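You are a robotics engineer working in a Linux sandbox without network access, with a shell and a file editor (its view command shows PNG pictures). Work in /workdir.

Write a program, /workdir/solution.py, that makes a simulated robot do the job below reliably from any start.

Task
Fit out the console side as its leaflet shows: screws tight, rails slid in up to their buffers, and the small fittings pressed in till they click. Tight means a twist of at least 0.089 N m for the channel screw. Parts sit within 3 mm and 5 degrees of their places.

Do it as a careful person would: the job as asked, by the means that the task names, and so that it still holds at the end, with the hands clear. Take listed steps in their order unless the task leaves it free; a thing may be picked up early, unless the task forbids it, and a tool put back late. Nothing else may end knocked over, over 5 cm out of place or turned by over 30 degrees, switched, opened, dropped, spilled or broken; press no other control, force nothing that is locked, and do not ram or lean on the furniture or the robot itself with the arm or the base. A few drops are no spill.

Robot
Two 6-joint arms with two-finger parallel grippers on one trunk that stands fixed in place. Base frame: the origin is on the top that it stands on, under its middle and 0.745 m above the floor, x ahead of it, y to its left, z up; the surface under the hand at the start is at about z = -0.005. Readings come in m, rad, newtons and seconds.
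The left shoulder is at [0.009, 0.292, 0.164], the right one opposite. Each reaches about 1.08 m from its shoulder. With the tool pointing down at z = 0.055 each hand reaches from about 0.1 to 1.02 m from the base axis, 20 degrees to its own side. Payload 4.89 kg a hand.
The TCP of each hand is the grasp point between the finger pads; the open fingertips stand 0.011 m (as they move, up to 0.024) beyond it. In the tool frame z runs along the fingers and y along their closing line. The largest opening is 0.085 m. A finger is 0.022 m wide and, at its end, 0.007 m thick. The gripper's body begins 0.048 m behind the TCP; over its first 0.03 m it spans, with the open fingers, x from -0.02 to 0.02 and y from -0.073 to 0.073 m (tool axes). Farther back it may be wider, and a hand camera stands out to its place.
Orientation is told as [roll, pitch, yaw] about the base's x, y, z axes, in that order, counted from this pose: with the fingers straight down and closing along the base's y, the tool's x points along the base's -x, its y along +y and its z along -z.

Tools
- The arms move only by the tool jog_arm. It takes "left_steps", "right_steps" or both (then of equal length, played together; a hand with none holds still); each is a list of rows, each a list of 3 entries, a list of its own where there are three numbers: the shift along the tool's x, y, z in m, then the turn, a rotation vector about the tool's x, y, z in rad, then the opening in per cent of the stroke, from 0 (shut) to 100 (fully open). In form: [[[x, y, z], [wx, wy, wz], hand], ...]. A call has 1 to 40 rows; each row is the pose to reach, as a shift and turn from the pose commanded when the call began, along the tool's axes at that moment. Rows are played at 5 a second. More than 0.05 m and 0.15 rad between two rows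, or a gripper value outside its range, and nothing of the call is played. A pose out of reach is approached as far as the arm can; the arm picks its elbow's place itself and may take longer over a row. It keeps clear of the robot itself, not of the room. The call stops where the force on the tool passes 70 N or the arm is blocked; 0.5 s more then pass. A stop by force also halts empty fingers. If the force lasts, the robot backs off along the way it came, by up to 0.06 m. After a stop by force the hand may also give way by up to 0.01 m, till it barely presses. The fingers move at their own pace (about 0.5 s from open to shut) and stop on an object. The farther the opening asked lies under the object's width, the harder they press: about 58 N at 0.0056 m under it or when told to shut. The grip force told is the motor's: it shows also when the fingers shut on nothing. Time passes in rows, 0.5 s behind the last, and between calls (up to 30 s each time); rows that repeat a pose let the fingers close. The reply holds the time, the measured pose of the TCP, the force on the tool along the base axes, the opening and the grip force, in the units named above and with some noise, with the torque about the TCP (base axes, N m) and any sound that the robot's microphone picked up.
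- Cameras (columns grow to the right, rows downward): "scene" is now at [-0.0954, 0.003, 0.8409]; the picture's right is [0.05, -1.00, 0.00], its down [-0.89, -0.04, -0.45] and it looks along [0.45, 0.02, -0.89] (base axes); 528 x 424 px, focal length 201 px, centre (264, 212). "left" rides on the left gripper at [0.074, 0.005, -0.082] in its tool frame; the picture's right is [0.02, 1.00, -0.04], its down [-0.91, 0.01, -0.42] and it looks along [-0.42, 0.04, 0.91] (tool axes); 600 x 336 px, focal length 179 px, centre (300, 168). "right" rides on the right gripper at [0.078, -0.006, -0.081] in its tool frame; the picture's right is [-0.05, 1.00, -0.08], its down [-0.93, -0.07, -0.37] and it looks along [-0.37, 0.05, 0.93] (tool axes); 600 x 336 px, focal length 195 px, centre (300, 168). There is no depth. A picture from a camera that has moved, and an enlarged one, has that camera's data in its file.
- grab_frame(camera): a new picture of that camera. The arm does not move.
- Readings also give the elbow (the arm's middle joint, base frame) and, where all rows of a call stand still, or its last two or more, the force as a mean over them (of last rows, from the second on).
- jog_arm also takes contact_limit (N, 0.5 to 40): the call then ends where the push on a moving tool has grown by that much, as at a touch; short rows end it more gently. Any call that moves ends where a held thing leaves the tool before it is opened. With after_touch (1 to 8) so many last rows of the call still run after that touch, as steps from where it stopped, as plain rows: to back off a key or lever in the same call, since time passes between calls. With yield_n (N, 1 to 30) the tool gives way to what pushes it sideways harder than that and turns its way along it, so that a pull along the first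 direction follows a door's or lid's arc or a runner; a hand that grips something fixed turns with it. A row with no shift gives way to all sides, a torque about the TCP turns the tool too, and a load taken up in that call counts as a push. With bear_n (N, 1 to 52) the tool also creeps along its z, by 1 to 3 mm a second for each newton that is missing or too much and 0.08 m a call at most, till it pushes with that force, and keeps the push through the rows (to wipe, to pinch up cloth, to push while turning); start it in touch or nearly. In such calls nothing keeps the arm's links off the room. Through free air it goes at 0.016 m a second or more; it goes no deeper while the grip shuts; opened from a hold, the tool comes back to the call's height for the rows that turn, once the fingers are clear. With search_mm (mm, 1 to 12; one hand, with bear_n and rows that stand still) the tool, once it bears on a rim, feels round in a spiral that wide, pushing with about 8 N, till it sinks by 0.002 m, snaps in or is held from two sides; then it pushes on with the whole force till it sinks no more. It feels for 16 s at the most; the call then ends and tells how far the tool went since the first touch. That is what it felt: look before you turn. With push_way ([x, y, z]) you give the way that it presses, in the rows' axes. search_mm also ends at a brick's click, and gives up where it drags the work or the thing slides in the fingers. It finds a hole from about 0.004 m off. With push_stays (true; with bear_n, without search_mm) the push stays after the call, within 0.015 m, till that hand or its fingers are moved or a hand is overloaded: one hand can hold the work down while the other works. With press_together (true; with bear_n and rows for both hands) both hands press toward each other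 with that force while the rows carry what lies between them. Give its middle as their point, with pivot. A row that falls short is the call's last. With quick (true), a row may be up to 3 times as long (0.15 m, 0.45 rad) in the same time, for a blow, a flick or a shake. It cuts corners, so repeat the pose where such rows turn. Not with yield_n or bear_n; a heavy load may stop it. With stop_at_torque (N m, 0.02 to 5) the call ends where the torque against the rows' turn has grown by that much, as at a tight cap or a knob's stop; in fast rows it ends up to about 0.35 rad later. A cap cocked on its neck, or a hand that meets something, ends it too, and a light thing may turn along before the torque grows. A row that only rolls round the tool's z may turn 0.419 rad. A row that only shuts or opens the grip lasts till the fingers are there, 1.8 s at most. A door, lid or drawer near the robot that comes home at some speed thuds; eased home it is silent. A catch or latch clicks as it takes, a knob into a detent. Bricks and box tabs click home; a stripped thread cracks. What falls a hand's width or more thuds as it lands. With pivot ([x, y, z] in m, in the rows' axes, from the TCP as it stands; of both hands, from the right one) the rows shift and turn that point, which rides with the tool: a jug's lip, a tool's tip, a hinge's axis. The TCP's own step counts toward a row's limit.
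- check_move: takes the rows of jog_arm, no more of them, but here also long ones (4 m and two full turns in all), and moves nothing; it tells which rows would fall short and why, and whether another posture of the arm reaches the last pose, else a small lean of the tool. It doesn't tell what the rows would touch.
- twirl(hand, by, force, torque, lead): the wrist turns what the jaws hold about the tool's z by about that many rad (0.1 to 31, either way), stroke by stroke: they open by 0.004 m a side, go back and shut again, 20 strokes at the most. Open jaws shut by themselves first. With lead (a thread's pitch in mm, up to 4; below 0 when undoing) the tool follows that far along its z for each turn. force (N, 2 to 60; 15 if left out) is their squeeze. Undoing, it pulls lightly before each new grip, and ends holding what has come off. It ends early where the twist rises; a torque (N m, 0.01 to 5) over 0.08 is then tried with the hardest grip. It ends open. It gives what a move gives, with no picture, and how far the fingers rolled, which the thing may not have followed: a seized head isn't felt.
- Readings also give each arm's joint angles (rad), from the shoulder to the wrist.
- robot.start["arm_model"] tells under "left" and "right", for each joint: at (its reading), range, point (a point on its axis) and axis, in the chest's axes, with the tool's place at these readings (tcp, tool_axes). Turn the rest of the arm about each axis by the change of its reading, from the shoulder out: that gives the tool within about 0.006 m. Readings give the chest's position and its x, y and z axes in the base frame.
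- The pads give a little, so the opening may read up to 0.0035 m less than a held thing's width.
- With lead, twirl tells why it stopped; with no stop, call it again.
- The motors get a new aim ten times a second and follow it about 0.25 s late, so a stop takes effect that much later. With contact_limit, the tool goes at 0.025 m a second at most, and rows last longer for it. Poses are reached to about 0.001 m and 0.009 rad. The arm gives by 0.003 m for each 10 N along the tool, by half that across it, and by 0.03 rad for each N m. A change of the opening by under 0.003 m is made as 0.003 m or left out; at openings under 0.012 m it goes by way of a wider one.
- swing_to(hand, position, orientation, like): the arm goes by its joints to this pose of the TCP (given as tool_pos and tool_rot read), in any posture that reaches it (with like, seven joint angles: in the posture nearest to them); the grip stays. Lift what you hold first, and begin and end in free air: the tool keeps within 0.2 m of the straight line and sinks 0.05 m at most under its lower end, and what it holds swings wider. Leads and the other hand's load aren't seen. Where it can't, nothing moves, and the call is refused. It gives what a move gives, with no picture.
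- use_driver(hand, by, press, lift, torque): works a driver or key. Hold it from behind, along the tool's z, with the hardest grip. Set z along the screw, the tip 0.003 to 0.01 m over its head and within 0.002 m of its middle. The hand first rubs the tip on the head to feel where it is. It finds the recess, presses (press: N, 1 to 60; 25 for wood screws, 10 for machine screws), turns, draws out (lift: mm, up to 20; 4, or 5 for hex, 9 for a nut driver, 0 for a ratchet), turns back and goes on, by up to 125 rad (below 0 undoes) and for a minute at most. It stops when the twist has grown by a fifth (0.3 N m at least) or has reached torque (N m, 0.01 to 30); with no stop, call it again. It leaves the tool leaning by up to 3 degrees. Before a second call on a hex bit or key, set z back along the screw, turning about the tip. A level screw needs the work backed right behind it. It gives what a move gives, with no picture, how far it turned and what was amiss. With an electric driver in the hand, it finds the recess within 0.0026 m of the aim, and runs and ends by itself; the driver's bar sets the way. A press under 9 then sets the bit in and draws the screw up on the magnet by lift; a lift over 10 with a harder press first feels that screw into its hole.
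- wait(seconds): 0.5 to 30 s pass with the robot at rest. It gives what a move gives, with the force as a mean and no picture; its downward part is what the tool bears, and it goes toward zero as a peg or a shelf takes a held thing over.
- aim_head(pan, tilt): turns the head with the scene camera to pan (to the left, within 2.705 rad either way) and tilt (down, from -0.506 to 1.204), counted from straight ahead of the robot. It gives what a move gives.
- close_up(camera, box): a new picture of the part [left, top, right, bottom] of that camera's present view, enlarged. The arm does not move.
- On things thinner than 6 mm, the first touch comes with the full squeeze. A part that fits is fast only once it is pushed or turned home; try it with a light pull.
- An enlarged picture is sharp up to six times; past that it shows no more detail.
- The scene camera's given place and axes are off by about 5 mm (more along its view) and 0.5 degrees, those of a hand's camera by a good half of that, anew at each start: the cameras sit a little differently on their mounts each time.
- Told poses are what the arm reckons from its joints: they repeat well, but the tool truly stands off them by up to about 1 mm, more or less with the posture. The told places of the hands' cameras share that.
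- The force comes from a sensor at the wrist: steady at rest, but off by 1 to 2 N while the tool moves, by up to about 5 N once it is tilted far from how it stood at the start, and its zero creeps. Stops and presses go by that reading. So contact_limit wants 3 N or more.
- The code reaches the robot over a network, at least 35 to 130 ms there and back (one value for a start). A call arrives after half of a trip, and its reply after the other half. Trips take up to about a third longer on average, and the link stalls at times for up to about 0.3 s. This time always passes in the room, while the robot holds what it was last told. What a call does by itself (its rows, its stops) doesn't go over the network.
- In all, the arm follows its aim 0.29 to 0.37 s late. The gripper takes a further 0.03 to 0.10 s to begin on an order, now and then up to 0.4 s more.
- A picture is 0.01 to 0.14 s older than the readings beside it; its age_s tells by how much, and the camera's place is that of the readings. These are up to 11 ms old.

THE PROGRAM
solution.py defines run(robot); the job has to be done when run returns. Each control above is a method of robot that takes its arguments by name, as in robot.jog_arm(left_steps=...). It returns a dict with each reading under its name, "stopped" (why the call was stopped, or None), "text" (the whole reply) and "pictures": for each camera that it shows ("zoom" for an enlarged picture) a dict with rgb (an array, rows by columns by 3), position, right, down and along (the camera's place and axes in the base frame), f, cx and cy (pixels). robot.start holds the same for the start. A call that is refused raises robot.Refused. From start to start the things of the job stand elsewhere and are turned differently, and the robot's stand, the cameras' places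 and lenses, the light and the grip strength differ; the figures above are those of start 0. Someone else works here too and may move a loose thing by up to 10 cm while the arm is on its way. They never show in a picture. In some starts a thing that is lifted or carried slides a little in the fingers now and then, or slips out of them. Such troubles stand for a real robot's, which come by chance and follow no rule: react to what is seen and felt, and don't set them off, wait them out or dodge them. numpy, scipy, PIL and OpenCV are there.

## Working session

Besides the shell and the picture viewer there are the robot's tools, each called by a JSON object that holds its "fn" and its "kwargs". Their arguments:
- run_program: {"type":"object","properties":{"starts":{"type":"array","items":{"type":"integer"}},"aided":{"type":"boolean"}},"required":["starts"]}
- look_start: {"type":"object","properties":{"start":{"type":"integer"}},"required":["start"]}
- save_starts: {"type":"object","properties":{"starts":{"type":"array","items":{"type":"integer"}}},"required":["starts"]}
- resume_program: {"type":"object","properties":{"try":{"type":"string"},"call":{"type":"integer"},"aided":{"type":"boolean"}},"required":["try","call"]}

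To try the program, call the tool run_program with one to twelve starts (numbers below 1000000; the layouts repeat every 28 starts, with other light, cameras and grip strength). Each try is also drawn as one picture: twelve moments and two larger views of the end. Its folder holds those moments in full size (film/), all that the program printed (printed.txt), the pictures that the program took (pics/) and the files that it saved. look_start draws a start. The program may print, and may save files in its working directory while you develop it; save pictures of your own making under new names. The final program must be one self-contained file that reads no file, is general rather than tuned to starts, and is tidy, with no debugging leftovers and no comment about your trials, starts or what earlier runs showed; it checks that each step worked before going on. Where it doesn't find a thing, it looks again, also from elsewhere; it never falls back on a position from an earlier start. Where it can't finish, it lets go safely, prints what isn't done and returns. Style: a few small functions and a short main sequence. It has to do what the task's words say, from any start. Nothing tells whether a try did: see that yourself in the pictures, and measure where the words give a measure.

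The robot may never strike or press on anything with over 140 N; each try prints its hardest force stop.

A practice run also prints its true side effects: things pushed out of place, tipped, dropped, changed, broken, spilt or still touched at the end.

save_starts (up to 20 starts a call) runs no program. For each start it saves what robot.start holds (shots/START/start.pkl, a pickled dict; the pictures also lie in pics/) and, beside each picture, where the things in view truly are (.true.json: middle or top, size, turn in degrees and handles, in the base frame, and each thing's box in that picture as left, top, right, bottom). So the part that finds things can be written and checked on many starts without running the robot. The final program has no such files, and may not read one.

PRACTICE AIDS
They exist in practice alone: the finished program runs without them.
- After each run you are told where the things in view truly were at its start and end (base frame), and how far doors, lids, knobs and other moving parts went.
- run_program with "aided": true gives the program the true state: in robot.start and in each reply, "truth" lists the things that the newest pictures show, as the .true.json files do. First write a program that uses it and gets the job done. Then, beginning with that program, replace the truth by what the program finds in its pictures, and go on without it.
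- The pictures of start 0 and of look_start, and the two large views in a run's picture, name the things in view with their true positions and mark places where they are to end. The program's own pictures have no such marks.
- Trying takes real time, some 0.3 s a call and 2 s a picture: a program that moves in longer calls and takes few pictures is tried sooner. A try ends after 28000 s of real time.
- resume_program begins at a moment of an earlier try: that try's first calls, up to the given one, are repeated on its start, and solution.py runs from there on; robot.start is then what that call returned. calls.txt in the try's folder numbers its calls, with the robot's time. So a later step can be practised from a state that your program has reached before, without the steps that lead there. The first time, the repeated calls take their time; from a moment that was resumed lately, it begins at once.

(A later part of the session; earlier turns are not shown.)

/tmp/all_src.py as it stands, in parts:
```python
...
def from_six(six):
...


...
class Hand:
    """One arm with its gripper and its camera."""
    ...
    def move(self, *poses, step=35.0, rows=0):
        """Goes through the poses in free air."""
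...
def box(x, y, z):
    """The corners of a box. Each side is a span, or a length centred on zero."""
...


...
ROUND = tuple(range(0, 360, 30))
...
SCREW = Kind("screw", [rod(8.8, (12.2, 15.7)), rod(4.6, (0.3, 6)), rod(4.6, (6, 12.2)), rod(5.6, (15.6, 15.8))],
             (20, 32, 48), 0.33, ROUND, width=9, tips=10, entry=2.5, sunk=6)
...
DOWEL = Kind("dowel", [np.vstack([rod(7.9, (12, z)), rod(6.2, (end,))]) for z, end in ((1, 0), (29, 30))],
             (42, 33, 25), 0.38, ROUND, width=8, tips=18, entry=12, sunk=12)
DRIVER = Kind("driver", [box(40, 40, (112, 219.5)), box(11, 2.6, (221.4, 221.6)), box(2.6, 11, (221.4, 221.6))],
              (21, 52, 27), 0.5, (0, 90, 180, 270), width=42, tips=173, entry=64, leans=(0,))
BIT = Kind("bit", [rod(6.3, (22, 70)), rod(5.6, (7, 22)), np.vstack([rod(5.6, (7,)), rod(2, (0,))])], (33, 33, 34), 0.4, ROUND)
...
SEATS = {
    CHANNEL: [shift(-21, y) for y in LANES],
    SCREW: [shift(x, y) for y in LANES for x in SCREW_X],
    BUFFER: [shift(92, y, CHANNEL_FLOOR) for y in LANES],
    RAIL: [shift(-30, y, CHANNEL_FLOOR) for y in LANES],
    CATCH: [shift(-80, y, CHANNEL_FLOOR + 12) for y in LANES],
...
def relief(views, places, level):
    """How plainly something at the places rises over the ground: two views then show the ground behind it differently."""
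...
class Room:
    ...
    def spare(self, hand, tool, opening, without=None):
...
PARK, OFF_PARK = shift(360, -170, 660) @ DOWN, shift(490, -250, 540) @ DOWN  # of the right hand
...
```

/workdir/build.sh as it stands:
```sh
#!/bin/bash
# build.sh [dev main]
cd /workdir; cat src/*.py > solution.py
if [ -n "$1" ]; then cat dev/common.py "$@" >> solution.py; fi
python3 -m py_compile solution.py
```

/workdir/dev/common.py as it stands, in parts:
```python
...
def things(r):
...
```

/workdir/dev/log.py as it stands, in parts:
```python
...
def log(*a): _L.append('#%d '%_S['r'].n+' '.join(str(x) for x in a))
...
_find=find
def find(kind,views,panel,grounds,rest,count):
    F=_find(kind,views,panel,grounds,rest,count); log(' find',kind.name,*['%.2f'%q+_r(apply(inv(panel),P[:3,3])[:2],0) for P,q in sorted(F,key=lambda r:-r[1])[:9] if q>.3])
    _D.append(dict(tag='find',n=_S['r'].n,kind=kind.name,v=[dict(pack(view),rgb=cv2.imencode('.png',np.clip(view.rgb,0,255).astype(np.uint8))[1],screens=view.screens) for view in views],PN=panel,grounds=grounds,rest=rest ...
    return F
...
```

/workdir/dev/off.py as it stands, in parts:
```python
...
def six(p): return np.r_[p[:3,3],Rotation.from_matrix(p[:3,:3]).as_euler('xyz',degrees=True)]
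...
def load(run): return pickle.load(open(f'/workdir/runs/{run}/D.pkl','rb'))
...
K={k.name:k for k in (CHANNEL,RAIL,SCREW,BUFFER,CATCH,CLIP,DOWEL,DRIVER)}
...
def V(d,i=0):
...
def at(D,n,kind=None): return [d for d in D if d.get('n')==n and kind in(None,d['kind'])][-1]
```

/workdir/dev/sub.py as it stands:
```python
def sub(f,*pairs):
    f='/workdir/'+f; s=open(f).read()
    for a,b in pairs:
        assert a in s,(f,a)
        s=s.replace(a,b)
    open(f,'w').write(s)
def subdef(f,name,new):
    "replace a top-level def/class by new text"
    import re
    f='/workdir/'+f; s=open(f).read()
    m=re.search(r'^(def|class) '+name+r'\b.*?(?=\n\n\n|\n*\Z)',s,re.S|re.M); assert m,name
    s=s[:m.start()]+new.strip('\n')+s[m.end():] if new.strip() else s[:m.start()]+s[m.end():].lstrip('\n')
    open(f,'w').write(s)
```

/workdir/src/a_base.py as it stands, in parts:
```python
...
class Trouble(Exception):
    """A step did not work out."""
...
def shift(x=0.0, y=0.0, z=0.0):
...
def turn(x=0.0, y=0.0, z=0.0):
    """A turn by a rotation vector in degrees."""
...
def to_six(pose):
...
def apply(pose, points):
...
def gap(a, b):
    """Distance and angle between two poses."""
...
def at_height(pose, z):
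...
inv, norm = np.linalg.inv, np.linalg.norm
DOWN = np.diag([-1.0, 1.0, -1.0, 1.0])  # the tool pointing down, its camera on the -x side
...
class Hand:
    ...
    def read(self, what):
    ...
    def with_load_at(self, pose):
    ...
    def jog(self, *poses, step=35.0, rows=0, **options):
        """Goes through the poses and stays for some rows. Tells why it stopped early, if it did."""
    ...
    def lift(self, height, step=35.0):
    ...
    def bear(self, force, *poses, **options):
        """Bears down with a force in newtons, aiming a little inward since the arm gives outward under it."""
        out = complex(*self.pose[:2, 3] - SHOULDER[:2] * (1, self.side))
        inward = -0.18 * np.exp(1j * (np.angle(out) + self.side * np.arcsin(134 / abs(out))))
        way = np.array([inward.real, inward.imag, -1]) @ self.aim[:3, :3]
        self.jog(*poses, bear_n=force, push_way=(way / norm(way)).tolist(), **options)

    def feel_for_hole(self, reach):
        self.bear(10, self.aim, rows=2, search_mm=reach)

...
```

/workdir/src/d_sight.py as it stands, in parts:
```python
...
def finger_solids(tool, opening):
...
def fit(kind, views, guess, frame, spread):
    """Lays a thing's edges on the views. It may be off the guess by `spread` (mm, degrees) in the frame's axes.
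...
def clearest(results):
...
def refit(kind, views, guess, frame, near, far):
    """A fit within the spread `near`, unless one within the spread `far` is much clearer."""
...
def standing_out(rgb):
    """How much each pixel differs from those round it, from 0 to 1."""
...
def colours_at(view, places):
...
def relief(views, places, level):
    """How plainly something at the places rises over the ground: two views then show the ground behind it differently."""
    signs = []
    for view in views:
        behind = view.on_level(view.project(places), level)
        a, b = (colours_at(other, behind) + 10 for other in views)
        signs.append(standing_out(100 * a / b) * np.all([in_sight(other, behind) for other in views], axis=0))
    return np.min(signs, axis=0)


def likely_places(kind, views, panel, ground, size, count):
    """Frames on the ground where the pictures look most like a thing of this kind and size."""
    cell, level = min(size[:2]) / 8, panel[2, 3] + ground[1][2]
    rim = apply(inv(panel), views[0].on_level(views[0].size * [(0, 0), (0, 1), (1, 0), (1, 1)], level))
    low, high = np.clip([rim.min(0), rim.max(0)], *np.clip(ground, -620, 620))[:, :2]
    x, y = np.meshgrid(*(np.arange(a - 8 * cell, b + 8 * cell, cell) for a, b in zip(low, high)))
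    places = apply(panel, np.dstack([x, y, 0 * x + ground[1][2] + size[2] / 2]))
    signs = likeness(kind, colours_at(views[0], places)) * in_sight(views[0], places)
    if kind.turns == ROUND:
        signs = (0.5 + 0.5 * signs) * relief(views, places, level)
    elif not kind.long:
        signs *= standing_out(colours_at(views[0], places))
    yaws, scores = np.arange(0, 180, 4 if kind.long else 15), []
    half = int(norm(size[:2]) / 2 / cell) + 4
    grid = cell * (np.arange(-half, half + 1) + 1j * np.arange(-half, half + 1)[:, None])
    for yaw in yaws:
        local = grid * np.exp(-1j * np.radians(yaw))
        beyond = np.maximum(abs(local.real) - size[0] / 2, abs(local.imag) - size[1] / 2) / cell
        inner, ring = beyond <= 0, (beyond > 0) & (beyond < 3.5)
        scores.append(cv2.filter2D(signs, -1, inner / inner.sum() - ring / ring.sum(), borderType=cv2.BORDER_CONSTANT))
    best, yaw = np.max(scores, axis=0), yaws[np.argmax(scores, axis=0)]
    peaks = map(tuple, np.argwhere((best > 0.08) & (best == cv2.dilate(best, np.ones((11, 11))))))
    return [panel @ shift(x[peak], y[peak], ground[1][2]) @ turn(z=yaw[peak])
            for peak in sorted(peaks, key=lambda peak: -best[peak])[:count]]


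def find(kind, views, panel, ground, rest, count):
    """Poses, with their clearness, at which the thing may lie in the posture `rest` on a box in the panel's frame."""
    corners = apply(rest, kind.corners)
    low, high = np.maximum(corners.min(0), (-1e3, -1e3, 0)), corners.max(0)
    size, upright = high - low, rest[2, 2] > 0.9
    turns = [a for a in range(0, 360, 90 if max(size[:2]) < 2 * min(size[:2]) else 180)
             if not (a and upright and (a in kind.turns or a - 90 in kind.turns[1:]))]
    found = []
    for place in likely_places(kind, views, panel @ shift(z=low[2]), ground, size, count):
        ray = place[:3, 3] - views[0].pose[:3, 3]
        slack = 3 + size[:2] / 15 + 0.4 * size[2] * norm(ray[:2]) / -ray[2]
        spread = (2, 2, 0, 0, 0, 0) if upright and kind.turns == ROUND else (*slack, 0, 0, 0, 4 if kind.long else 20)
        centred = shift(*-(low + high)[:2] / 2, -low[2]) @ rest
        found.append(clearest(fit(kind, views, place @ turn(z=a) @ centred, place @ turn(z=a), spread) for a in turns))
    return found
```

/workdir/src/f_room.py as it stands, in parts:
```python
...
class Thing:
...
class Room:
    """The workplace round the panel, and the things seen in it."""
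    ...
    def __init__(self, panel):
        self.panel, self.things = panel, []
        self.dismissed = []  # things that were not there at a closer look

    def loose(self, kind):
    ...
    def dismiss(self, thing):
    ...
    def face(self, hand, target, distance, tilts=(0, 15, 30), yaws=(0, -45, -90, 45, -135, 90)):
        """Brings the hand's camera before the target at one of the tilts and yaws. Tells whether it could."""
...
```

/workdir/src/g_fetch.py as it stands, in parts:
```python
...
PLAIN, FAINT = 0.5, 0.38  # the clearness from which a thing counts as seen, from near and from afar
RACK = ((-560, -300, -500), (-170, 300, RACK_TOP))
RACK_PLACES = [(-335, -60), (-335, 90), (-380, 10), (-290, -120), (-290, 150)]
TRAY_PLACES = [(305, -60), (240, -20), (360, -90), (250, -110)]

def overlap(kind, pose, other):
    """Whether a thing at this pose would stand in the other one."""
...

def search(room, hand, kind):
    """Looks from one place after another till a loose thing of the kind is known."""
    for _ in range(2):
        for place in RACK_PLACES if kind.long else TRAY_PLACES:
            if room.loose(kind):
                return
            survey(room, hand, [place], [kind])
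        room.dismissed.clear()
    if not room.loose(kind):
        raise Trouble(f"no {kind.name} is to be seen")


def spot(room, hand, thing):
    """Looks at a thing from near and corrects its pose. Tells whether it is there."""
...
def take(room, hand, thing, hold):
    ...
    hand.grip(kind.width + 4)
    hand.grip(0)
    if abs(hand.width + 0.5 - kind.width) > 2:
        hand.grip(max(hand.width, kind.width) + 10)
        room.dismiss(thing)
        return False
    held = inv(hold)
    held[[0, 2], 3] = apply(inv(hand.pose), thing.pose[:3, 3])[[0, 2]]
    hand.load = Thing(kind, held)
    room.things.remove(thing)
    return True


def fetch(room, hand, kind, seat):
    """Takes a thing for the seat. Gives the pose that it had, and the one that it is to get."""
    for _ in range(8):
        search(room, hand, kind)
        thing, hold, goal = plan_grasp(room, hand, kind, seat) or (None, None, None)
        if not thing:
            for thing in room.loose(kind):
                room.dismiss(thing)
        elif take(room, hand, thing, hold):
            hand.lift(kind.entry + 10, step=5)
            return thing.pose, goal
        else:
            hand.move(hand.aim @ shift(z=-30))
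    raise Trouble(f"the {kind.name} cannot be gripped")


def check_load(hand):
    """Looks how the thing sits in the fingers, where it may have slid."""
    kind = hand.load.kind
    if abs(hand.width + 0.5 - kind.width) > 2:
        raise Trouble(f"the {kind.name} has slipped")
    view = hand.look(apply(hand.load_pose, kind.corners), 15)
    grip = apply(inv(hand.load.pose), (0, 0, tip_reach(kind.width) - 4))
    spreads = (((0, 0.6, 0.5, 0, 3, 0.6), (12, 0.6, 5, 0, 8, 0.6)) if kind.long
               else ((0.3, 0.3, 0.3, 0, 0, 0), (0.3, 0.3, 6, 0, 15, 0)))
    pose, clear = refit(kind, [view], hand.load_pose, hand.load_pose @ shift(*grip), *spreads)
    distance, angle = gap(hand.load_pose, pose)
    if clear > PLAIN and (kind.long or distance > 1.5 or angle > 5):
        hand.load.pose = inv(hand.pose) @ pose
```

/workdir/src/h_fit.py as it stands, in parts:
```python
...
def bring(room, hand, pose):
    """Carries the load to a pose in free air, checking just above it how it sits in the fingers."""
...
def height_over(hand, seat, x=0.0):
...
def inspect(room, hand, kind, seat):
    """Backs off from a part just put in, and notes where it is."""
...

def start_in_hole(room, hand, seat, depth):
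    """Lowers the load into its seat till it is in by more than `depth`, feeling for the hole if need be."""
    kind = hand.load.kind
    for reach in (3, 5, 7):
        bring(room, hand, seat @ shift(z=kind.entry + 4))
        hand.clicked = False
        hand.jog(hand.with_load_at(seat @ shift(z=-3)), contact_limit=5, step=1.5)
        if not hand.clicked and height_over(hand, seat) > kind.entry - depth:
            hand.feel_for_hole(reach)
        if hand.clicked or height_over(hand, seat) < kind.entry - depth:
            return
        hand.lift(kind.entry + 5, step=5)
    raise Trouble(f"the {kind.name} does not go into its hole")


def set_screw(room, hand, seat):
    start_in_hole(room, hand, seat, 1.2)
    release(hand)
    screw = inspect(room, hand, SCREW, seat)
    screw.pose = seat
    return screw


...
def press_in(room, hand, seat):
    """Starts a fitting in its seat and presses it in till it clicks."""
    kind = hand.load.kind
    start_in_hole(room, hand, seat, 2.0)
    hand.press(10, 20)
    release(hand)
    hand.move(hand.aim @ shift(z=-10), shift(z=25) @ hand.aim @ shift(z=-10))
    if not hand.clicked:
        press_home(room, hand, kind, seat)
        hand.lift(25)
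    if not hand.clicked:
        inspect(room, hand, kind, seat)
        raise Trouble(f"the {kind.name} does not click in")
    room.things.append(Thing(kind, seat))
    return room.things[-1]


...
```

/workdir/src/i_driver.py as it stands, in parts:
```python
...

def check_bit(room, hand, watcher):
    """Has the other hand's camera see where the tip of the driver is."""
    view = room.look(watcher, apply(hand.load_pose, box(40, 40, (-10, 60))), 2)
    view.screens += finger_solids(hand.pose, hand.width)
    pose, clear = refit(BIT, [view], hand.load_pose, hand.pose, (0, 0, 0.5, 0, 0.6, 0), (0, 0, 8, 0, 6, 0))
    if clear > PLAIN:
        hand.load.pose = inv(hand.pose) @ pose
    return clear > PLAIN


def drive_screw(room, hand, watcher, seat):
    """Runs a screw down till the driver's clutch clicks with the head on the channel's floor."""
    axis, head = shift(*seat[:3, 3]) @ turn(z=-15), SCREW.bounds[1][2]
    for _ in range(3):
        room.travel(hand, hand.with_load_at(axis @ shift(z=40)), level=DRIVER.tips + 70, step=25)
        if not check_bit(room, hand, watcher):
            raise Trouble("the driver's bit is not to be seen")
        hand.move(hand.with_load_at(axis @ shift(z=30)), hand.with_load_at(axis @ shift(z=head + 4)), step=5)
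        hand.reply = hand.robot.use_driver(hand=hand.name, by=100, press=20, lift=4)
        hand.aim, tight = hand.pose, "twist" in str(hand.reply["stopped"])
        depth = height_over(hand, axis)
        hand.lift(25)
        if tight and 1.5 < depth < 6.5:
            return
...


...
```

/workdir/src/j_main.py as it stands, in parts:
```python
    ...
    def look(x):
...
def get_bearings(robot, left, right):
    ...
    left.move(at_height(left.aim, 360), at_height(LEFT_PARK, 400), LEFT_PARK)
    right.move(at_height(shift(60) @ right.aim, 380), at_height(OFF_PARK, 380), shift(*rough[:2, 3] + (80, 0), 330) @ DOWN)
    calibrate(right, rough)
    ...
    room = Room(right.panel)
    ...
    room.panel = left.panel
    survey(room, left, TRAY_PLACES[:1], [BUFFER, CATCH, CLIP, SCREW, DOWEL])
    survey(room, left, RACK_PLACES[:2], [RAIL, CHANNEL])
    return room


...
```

View /tmp/m.png

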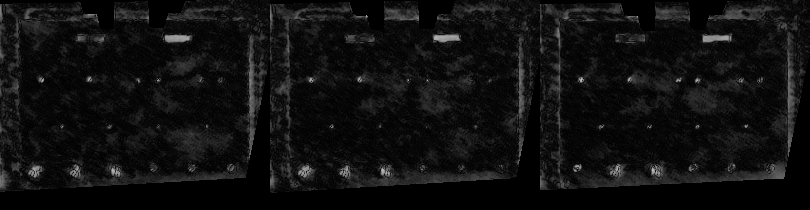

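```bash
cd /workdir && python3 - <<'E'
exec(open('dev/sub.py').read())
sub('src/d_sight.py',('(colours_at(other, behind) + 10 for other in views)','(colours_at(other, behind) for other in views)'),
('standing_out(100 * a / b)','standing_out(a - b + np.median(b))'))
sub('src/g_fetch.py',('''RACK_PLACES = [(-335, -60), (-335, 90), (-380, 10), (-290, -120), (-290, 150)]
TRAY_PLACES = [(305, -60), (240, -20), (360, -90), (250, -110)]''',
'''OVER_RACK = [((-335, -60), (-335, 90)), ((-380, 10), (-290, -120)), ((-290, 150), (-250, 0))]  # pairs of standpoints
OVER_TRAY = [((350, -60), (210, -60)), ((250, -130), (300, 10)), ((170, -90), (310, -110))]'''))
subdef('src/g_fetch.py','survey','''
def survey(room, hand, ground, standpoints, kinds):
    """Looks at a ground from two standpoints in the panel's frame, and notes the things that were missing."""
    long, views = kinds[0].long, []
    low, high = np.transpose(ground)[:2], ground[1][2]
    for standpoint in standpoints:
        below = room.panel @ shift(*standpoint, high)
        area = apply(below, box(420, 420, 0)) if long else apply(room.panel, box(*low, (high, high + 20)))
        if not room.face(hand, below[:3, 3], 330 if long else 240):
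            return
        views.append(room.look(hand, area))
    for kind in kinds:
        rest, count = shift(z=-kind.sunk), len(SEATS[kind])
        found = [result for pair in (views, views[::-1])
                 for result in find(kind, pair[:1] if long else pair, room.panel, ground, rest, 3 * count + 4)]
        for pose, clear in sorted(found, key=lambda result: -result[1]):
            known = (any(overlap(kind, pose, other) for other in room.things)
                     or any(other.kind is kind and gap(other.pose, pose)[0] < 6 for other in room.dismissed))
            if clear > FAINT and not known and sum(thing.kind is kind for thing in room.things) < count:
                room.things.append(Thing(kind, pose))
''')
subdef('src/g_fetch.py','search','''
def search(room, hand, kind):
    """Looks from one place after another till a loose thing of the kind is known."""
    ground, pairs = (RACK, OVER_RACK) if kind.long else (Room.FIXTURES["tray"], OVER_TRAY)
    for _ in range(2):
        for standpoints in pairs:
            if room.loose(kind):
                return
            survey(room, hand, ground, standpoints, [kind])
        room.dismissed.clear()
    if not room.loose(kind):
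        raise Trouble(f"no {kind.name} is to be seen")
''')
sub('src/g_fetch.py',('''    hand.load = Thing(kind, held)
    room.things.remove(thing)''','''    hand.load = Thing(kind, held)
    room.dismiss(thing)'''),('for _ in range(8):\n        search','for _ in range(12):\n        search'),
('((0.3, 0.3, 0.3, 0, 0, 0), (0.3, 0.3, 6, 0, 15, 0))','((0, 0.3, 0.4, 0, 0, 0), (0, 0.3, 5, 0, 0, 0))'),
('''    distance, angle = gap(hand.load_pose, pose)
    if clear > PLAIN and (kind.long or distance > 1.5 or angle > 5):''','''    if clear > PLAIN and (kind.long or gap(hand.load_pose, pose)[0] > 2.2):'''))
sub('src/f_room.py',('# things that were not there at a closer look','# things that are no longer there, or were not at a closer look'))
sub('src/j_main.py',('survey(room, left, TRAY_PLACES[:1],','survey(room, left, Room.FIXTURES["tray"], OVER_TRAY[0],'),('survey(room, left, RACK_PLACES[:2],','survey(room, left, RACK, OVER_RACK[0],'),
('at_height(shift(60) @ right.aim, 380)','shift(460, right.aim[1, 3], 380) @ DOWN'))
sub('src/a_base.py',('''        self.jog(*poses, bear_n=force''','''        return self.jog(*poses, bear_n=force'''),
('''        self.bear(10, self.aim, rows=2, search_mm=reach)''','''        """Rubs the load round on what it touches. Tells whether it is in a hole then."""
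        return "sank" in str(self.bear(10, self.aim, rows=2, search_mm=reach))'''))
subdef('src/h_fit.py','start_in_hole','''
def start_in_hole(room, hand, seat):
    """Lowers the load till it has entered its seat, feeling for the hole if need be."""
    kind = hand.load.kind
    for reach in (3, 5, 7):
        bring(room, hand, seat @ shift(z=kind.entry + 4))
        hand.clicked = False
        hand.jog(hand.with_load_at(seat @ shift(z=-3)), contact_limit=5, step=1.5)
        if hand.clicked or height_over(hand, seat) < kind.entry - 5:
            return
        if hand.feel_for_hole(reach) or hand.clicked or height_over(hand, seat) < kind.entry - 3:
            return
        hand.lift(kind.entry + 5, step=5)
    raise Trouble(f"the {kind.name} does not go into its hole")
''')
sub('src/h_fit.py',('start_in_hole(room, hand, seat, 1.2)','start_in_hole(room, hand, seat)'),('start_in_hole(room, hand, seat, 2.0)','start_in_hole(room, hand, seat)'))
subdef('src/i_driver.py','check_bit','''
def check_bit(room, hand, watcher):
    """Has the other hand's camera see how the driver sits in the fingers: first its body, then its bit."""
    for kind, near, far in ((DRIVER, (0.5, 0, 1, 0, 0.5, 0), (3, 0, 8, 0, 6, 0)),
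                            (BIT, (0, 0, 0, 0, 0.5, 0), (0, 0, 0, 0, 2, 0))):
        view = room.look(watcher, apply(hand.load_pose, kind.corners), 12)
        view.screens += finger_solids(hand.pose, hand.width)
        pose, clear = refit(kind, [view], hand.load_pose, hand.pose, near, far)
        if clear > PLAIN:
            hand.load.pose = inv(hand.pose) @ pose
    return clear > PLAIN
''')
E
python3 - <<'E'
exec(open('/workdir/dev/off.py').read())
D=load('029_start0'); ims=[]
for a,b in ((594,597),(597,594),(615,618),(678,681),(681,678)):
    d=at(D,a); t=time.time(); vs=[V(d),V(at(D,b))]; F=find(DOWEL,vs,d['PN'],d['grounds'][0],d['rest'],30)
    print(a,len(F),'%.1fs'%(time.time()-t),*['%.2f'%q+str(apply(inv(d['PN']),P[:3,3])[:2].round()) for P,q in F[:8]])
for s in (0,2,3,6,10):
    o=[]
    for d in load(f'029_start{s}'):
        if d['tag']=='find' and d['n']<80 and K[d['kind']].turns!=ROUND:
            F=find(K[d['kind']],[V(d)],d['PN'],d['grounds'][0],d['rest'],d['count']); top=lambda F:' '.join('%.2f'%q for P,q in sorted(F,key=lambda r:-r[1])[:3])
            o.append(f"{d['kind']} {top(d['F'])} -> {top(F)}")
    print(s,' | '.join(o))
d=load('030_start6')[0]; v=V(d,2); v.screens+=finger_solids(d['R'],42)
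for e in (np.eye(4),shift(z=5),shift(2,0,-6),d['R']@turn(y=5)@inv(d['R'])):
    P,q=refit(DRIVER,[v],e@d['P'],d['R'],(0.5, 0, 1, 0, 0.5, 0), (3, 0, 8, 0, 6, 0)); P2,q2=refit(BIT,[V(d,0)],P,d['R'],(0,0,0,0,.5,0),(0,0,0,0,2,0)); print(q,to_six(inv(d['P'])@P),q2,to_six(inv(d['P'])@P2))
E
```

```text
594 29 5.1s 0.50[ 215. -116.] 0.67[ 294. -116.] 0.50[ 254. -117.] 0.48[219. -25.] 0.22[ 195. -112.] 0.57[270. -24.] 0.42[363.  18.] 0.40[280.  19.]
597 26 4.6s 0.50[ 215. -116.] 0.67[ 294. -116.] 0.50[ 254. -117.] 0.42[363.  18.] 0.31[348.  18.] 0.22[ 195. -112.] 0.57[270. -24.] 0.50[219. -25.]
615 26 4.6s 0.72[ 294. -116.] 0.51[ 215. -116.] 0.51[ 254. -115.] 0.24[ 401. -116.] 0.29[350.  18.] 0.04[ 347. -124.] 0.51[219. -25.] 0.62[270. -24.]
678 30 5.5s 0.61[ 294. -115.] 0.43[ 416. -115.] 0.42[ 254. -115.] 0.59[ 370. -112.] 0.31[194.  23.] 0.17[368.  40.] 0.51[219. -24.] 0.30[262.  41.]
681 30 5.6s 0.56[ 294. -115.] 0.40[ 254. -114.] 0.29[347.  18.] 0.43[ 416. -115.] 0.50[219. -24.] 0.58[270. -25.] 0.39[363.  18.] 0.59[ 370. -112.]
0 driver 1.17 1.17 1.17 -> 1.17 1.17 1.16 | buffer 0.80 0.79 0.11 -> 0.80 0.79 0.13 | catch 0.62 0.54 0.11 -> 0.63 0.55 0.13 | clip 0.55 0.52 -> 0.52 0.49 0.28 | rail 1.23 1.12 0.35 -> 1.23 1.12 0.48 | rail 1.28 1.25 0.40 -> 1.28 1.24 0.70 | channel 1.62 1.37 0.71 -> 1.63 1.36 0.86 | channel 1.50 0.58 0.53 -> 1.49 0.74 0.58
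2 driver 0.98 -> 0.98 0.98 | buffer 0.77 0.74 0.09 -> 0.78 0.74 0.11 | catch 0.70 0.61 0.16 -> 0.69 0.62 0.15 | clip 0.67 0.65 0.07 -> 0.67 0.64 0.07 | rail 1.43 1.23 0.41 -> 1.43 1.22 0.60 | rail 1.56 1.53 0.37 -> 1.56 1.53 0.44 | channel 1.59 1.51 0.53 -> 1.59 1.50 0.87 | channel 1.54 0.64 0.59 -> 1.55 0.64 0.58
3 driver 1.13 1.13 -> 1.13 1.13 | buffer 0.91 0.79 0.12 -> 0.90 0.79 0.12 | catch 0.61 0.56 0.04 -> 0.61 0.57 0.04 | clip 0.48 -> 0.52 0.47 0.29 | rail 0.95 0.91 0.21 -> 0.95 0.90 0.36 | rail 0.99 0.95 0.32 -> 0.99 0.99 0.96 | channel 1.37 0.95 0.67 -> 1.36 0.94 0.67 | channel 1.22 0.57 0.54 -> 1.22 0.99 0.58
6 driver 1.10 1.10 -> 1.11 1.11 | buffer 0.76 0.64 0.11 -> 0.76 0.65 0.10 | catch 0.63 0.58 0.05 -> 0.63 0.58 0.05 | clip 0.61 0.53 -> 0.61 0.54 0.06 | rail 1.27 1.09 0.37 -> 1.27 1.09 0.47 | rail 1.32 1.29 0.33 -> 1.33 1.30 0.44 | channel 1.49 1.25 0.68 -> 1.49 1.26 0.68 | channel 1.46 0.60 0.55 -> 1.47 0.61 0.55
10 driver 1.15 -> 1.17 1.16 | buffer 0.76 0.56 0.10 -> 0.76 0.56 0.10 | catch 0.63 0.62 0.06 -> 0.62 0.62 0.07 | clip 0.52 0.49 -> 0.52 0.52 0.20 | rail 1.17 0.48 0.30 -> 1.18 0.48 0.38 | rail 1.27 0.80 0.24 -> 1.27 0.80 0.47 | channel 1.41 1.05 0.51 -> 1.42 1.05 0.95 | channel 1.32 0.66 0.51 -> 1.32 0.66 0.29
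1.5680319150859037 [-1.35  0.    0.43  0.    0.22 -0.  ] 0.5772243983422717 [-0.72  0.    0.42  0.    0.04 -0.  ]
1.563079204849857 [-1.55 -0.01  0.48  0.    0.29  0.  ] 0.5639093250889952 [-0.73 -0.01  0.47  0.    0.05  0.  ]
1.563863149418 [-1.28  0.53  0.54  0.    0.17  0.  ] 0.6128560204524547 [-0.76  0.53  0.54  0.    0.02  0.  ]
1.5649907561369802 [-1.69  0.    0.48  0.    0.33 -0.  ] 0.5708132994671663 [-0.73  0.    0.47  0.    0.06 -0.  ]
```

```bash
cd /workdir && python3 - <<'E'
exec(open('dev/sub.py').read())
sub('src/d_sight.py',('''    return [panel @ shift(x[peak], y[peak], ground[1][2]) @ turn(z=yaw[peak])
''','''    return [(panel @ shift(x[peak], y[peak], ground[1][2]) @ turn(z=yaw[peak]), best[peak])
'''),('most like a thing of this kind and size."""','most like a thing of this kind and size, with scores."""'),
('for place in likely_places','for place, score in likely_places'),
('''        found.append(clearest(fit(kind, views, place @ turn(z=a) @ centred, place @ turn(z=a), spread) for a in turns))''',
'''        pose, clear = clearest(fit(kind, views, place @ turn(z=a) @ centred, place @ turn(z=a), spread) for a in turns)
        found.append((pose, min(clear, 2.5 * score) if kind.turns == ROUND else clear))'''))
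sub('src/i_driver.py',('''        if clear > PLAIN:
            hand.load.pose = inv(hand.pose) @ pose
    return clear > PLAIN''','''        if clear > FAINT:
            hand.load.pose = inv(hand.pose) @ pose'''),('''        if not check_bit(room, hand, watcher):
            raise Trouble("the driver's bit is not to be seen")
''','''        check_bit(room, hand, watcher)
'''))
E
python3 - <<'E'
exec(open('/workdir/dev/off.py').read())
D=load('029_start0'); ims=[]
for a,b in ((594,597),(597,594),(615,618),(678,681),(681,678)):
    d=at(D,a); t=time.time(); vs=[V(d),V(at(D,b))]; F=likely_places(DOWEL,vs,d['PN'],d['grounds'][0],np.array([8,8,18.]),30)
    print(a,len(F),*['%.2f'%q+str(apply(inv(d['PN']),P[:3,3])[:2].round()) for P,q in F[:7]])
# start moves
class H: pass
PANELS={0:(321,49,-91.2),1:(307,72,-91),3:(324,0,-87),6:(323,28,-93.5)}
for s in range(20):
    st=pickle.load(open(f'shots/{s}/start.pkl','rb')); r=H(); r.start=st; R=Hand(r,'right')
    T=json.load(open(glob.glob(f'/workdir/shots/{s}/pics/*scene*.true.json')[0])); T=T['things'] if isinstance(T,dict) else T
    c=sorted([t for t in T if t['name']=='release catch'],key=lambda t:-t['centre'][1])[0]; yaw=c['yaw'] if c['yaw']<0 else c['yaw']-180
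    PN=shift(*1000*np.array(c['centre']))@turn(z=yaw)@shift(-270,-20.3,21); room=Room(PN)
    path=[R.aim,shift(460,R.aim[1,3],380)@DOWN,at_height(OFF_PARK,380),shift(*PN[:2,3]+(80,0),330)@DOWN,OFF_PARK,PARK]
    print(s,six(PN)[[0,1,5]].round(),[round(min(room.spare(R,a@from_six(k*to_six(inv(a)@b)),85) for k in np.linspace(0,1,12))) for a,b in zip(path[:1]+path,path)],end='; ' if s%2==0 else '\n')
E
```

```text
594 29 0.25[ 213. -117.] 0.25[ 295. -117.] 0.20[ 254. -117.] 0.16[220. -23.] 0.15[ 195. -111.] 0.14[268. -23.] 0.13[358.  17.]
597 23 0.29[ 213. -117.] 0.27[ 295. -116.] 0.23[ 254. -117.] 0.20[359.  17.] 0.20[351.  16.] 0.16[ 195. -111.] 0.15[269. -24.]
615 25 0.26[ 295. -116.] 0.23[ 213. -117.] 0.22[ 254. -117.] 0.15[ 398. -120.] 0.14[354.  17.] 0.14[ 385. -121.] 0.13[221. -24.]
678 30 0.22[ 295. -117.] 0.19[ 420. -119.] 0.16[ 253. -116.] 0.15[ 371. -111.] 0.15[369.  40.] 0.15[197.  22.] 0.14[221. -24.]
681 30 0.25[ 295. -116.] 0.18[ 254. -117.] 0.18[347.  16.] 0.17[ 420. -120.] 0.16[221. -24.] 0.15[272. -24.] 0.14[367.  19.]
0 [320.  49. -91.] [-8, -17, -17, 75, 82, 15]; 1 [305.  71. -91.] [-2, -3, -3, 53, 60, 15]
2 [315.  54. -90.] [-8, -16, -16, 76, 82, 15]; 3 [325.  -0. -87.] [49, -2, -2, 132, 93, 15]
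4 [293.  76. -87.] [14, 14, 15, 63, 63, 15]; 5 [321.   4. -98.] [14, 14, 89, 87, 93, 15]
6 [326.  29. -94.] [-9, -11, -11, 81, 88, 15]; 7 [338. -69. -76.] [62, 45, 45, 139, 93, 15]
8 [356.  50. -84.] [10, -5, -5, 90, 90, 15]; 9 [320.  20. -97.] [9, 8, 8, 76, 84, 15]
10 [320.  32. -96.] [2, 2, 2, 69, 77, 15]; 11 [300.  74. -90.] [15, 10, 10, 55, 62, 15]
12 [245. -90. -77.] [135, 116, 116, 135, 93, 15]; 13 [306.  71. -92.] [9, 9, 9, 49, 57, 15]
14 [363.  51. -87.] [8, 1, 1, 91, 91, 15]; 15 [319. -61. -79.] [114, 88, 88, 137, 93, 15]
16 [336. -84. -84.] [-8, -14, -14, 140, 93, 15]; 17 [299.  66. -89.] [-15, -23, -23, 68, 74, 15]
18 [315.  77. -88.] [0, -1, -1, 63, 63, 15]; 19 [301.  64. -93.] [-6, -7, -7, 51, 59, 15]
```

```bash
cd /workdir && python3 - <<'E'
exec(open('/workdir/dev/off.py').read())
class H: pass
S=[]
for s in range(20):
    st=pickle.load(open(f'shots/{s}/start.pkl','rb')); r=H(); r.start=st; R=Hand(r,'right')
    T=json.load(open(glob.glob(f'/workdir/shots/{s}/pics/*scene*.true.json')[0])); T=T['things'] if isinstance(T,dict) else T
    c=sorted([t for t in T if t['name']=='release catch'],key=lambda t:-t['centre'][1])[0]; yaw=c['yaw'] if c['yaw']<0 else c['yaw']-180
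    PN=shift(*1000*np.array(c['centre']))@turn(z=yaw)@shift(-270,-20.3,21); S.append((R,Room(PN),PN))
print([round(room.spare(R,R.aim,85)) for R,room,PN in S])
for x,z in ((460,380),(460,320),(520,320),(520,380),(560,330)):
    o=[]
    for R,room,PN in S:
        path=[R.aim,shift(x,R.aim[1,3],z)@DOWN,at_height(OFF_PARK,z),shift(*PN[:2,3]+(80,0),330)@DOWN]
        o.append(round(min(room.spare(R,a@from_six(k*to_six(inv(a)@b)),85) for k in np.linspace(0,1,12) for a,b in zip(path,path[1:]))))
    print(x,z,o)
E
```

```text
[-8, -2, -8, 49, 14, 14, -9, 62, 10, 9, 2, 15, 135, 9, 8, 114, -8, -15, 0, -6]
460 380 [-17, -3, -16, -2, 14, 14, -11, 45, -5, 8, 2, 10, 116, 9, 1, 88, -14, -23, -1, -7]
460 320 [-17, -3, -16, -2, 14, 14, -11, 45, -5, 8, 2, 10, 116, 9, 1, 88, -14, -23, -1, -7]
520 320 [-21, -5, -21, -15, 10, 14, -14, 19, -17, 9, 2, 8, 95, 9, -6, 69, -30, -28, -5, -7]
520 380 [-21, -5, -21, -15, 10, 14, -14, 19, -17, 9, 2, 8, 95, 9, -6, 69, -30, -28, -5, -7]
560 330 [-24, -5, -24, -22, 8, 14, -14, 2, -24, 9, 2, 7, 83, 9, -11, 57, -43, -32, -8, -7]
```

```bash
cd /workdir && python3 - <<'E'
exec(open('/workdir/dev/off.py').read())
class H: pass
S=[]
for s in range(20):
    st=pickle.load(open(f'shots/{s}/start.pkl','rb')); r=H(); r.start=st; R=Hand(r,'right')
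    T=json.load(open(glob.glob(f'/workdir/shots/{s}/pics/*scene*.true.json')[0])); T=T['things'] if isinstance(T,dict) else T
    c=sorted([t for t in T if t['name']=='release catch'],key=lambda t:-t['centre'][1])[0]; yaw=c['yaw'] if c['yaw']<0 else c['yaw']-180
    PN=shift(*1000*np.array(c['centre']))@turn(z=yaw)@shift(-270,-20.3,21); S.append((R,Room(PN),PN))
for z in (330,380):
    o=[]
    for R,room,PN in S:
        path=[R.aim,at_height(OFF_PARK,z),shift(*PN[:2,3]+(80,0),330)@DOWN]
        o.append(round(min(room.spare(R,a@from_six(k*to_six(inv(a)@b)),85) for k in np.linspace(0,1,12) for a,b in zip(path,path[1:]))))
    print(z,o)
E
python3 - <<'E'
exec(open('/workdir/dev/sub.py').read())
sub('src/j_main.py',('right.move(shift(460, right.aim[1, 3], 380) @ DOWN, at_height(OFF_PARK, 380), shift','right.move(at_height(OFF_PARK, 330), shift'))
sub('src/h_fit.py',('''    screw = inspect(room, hand, SCREW, seat)
''','''    screw = inspect(room, hand, SCREW, seat)
    if gap(screw.pose, seat)[0] > 3:
        raise Trouble("the screw does not stand in its hole")
'''))
sub('dev/log.py',("def find(kind,views,panel,grounds,rest,count)","def find(kind,views,panel,grounds,rest,count)"))
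E
./build.sh dev/log.py; nproc
```

```text
330 [-8, -2, -8, 49, 14, 14, -9, 62, 10, 9, 2, 15, 135, 9, 8, 114, -8, -15, 0, -6]
380 [-8, -2, -8, 49, 14, 14, -9, 62, 10, 9, 2, 15, 135, 9, 8, 114, -8, -15, 0, -6]
2
```

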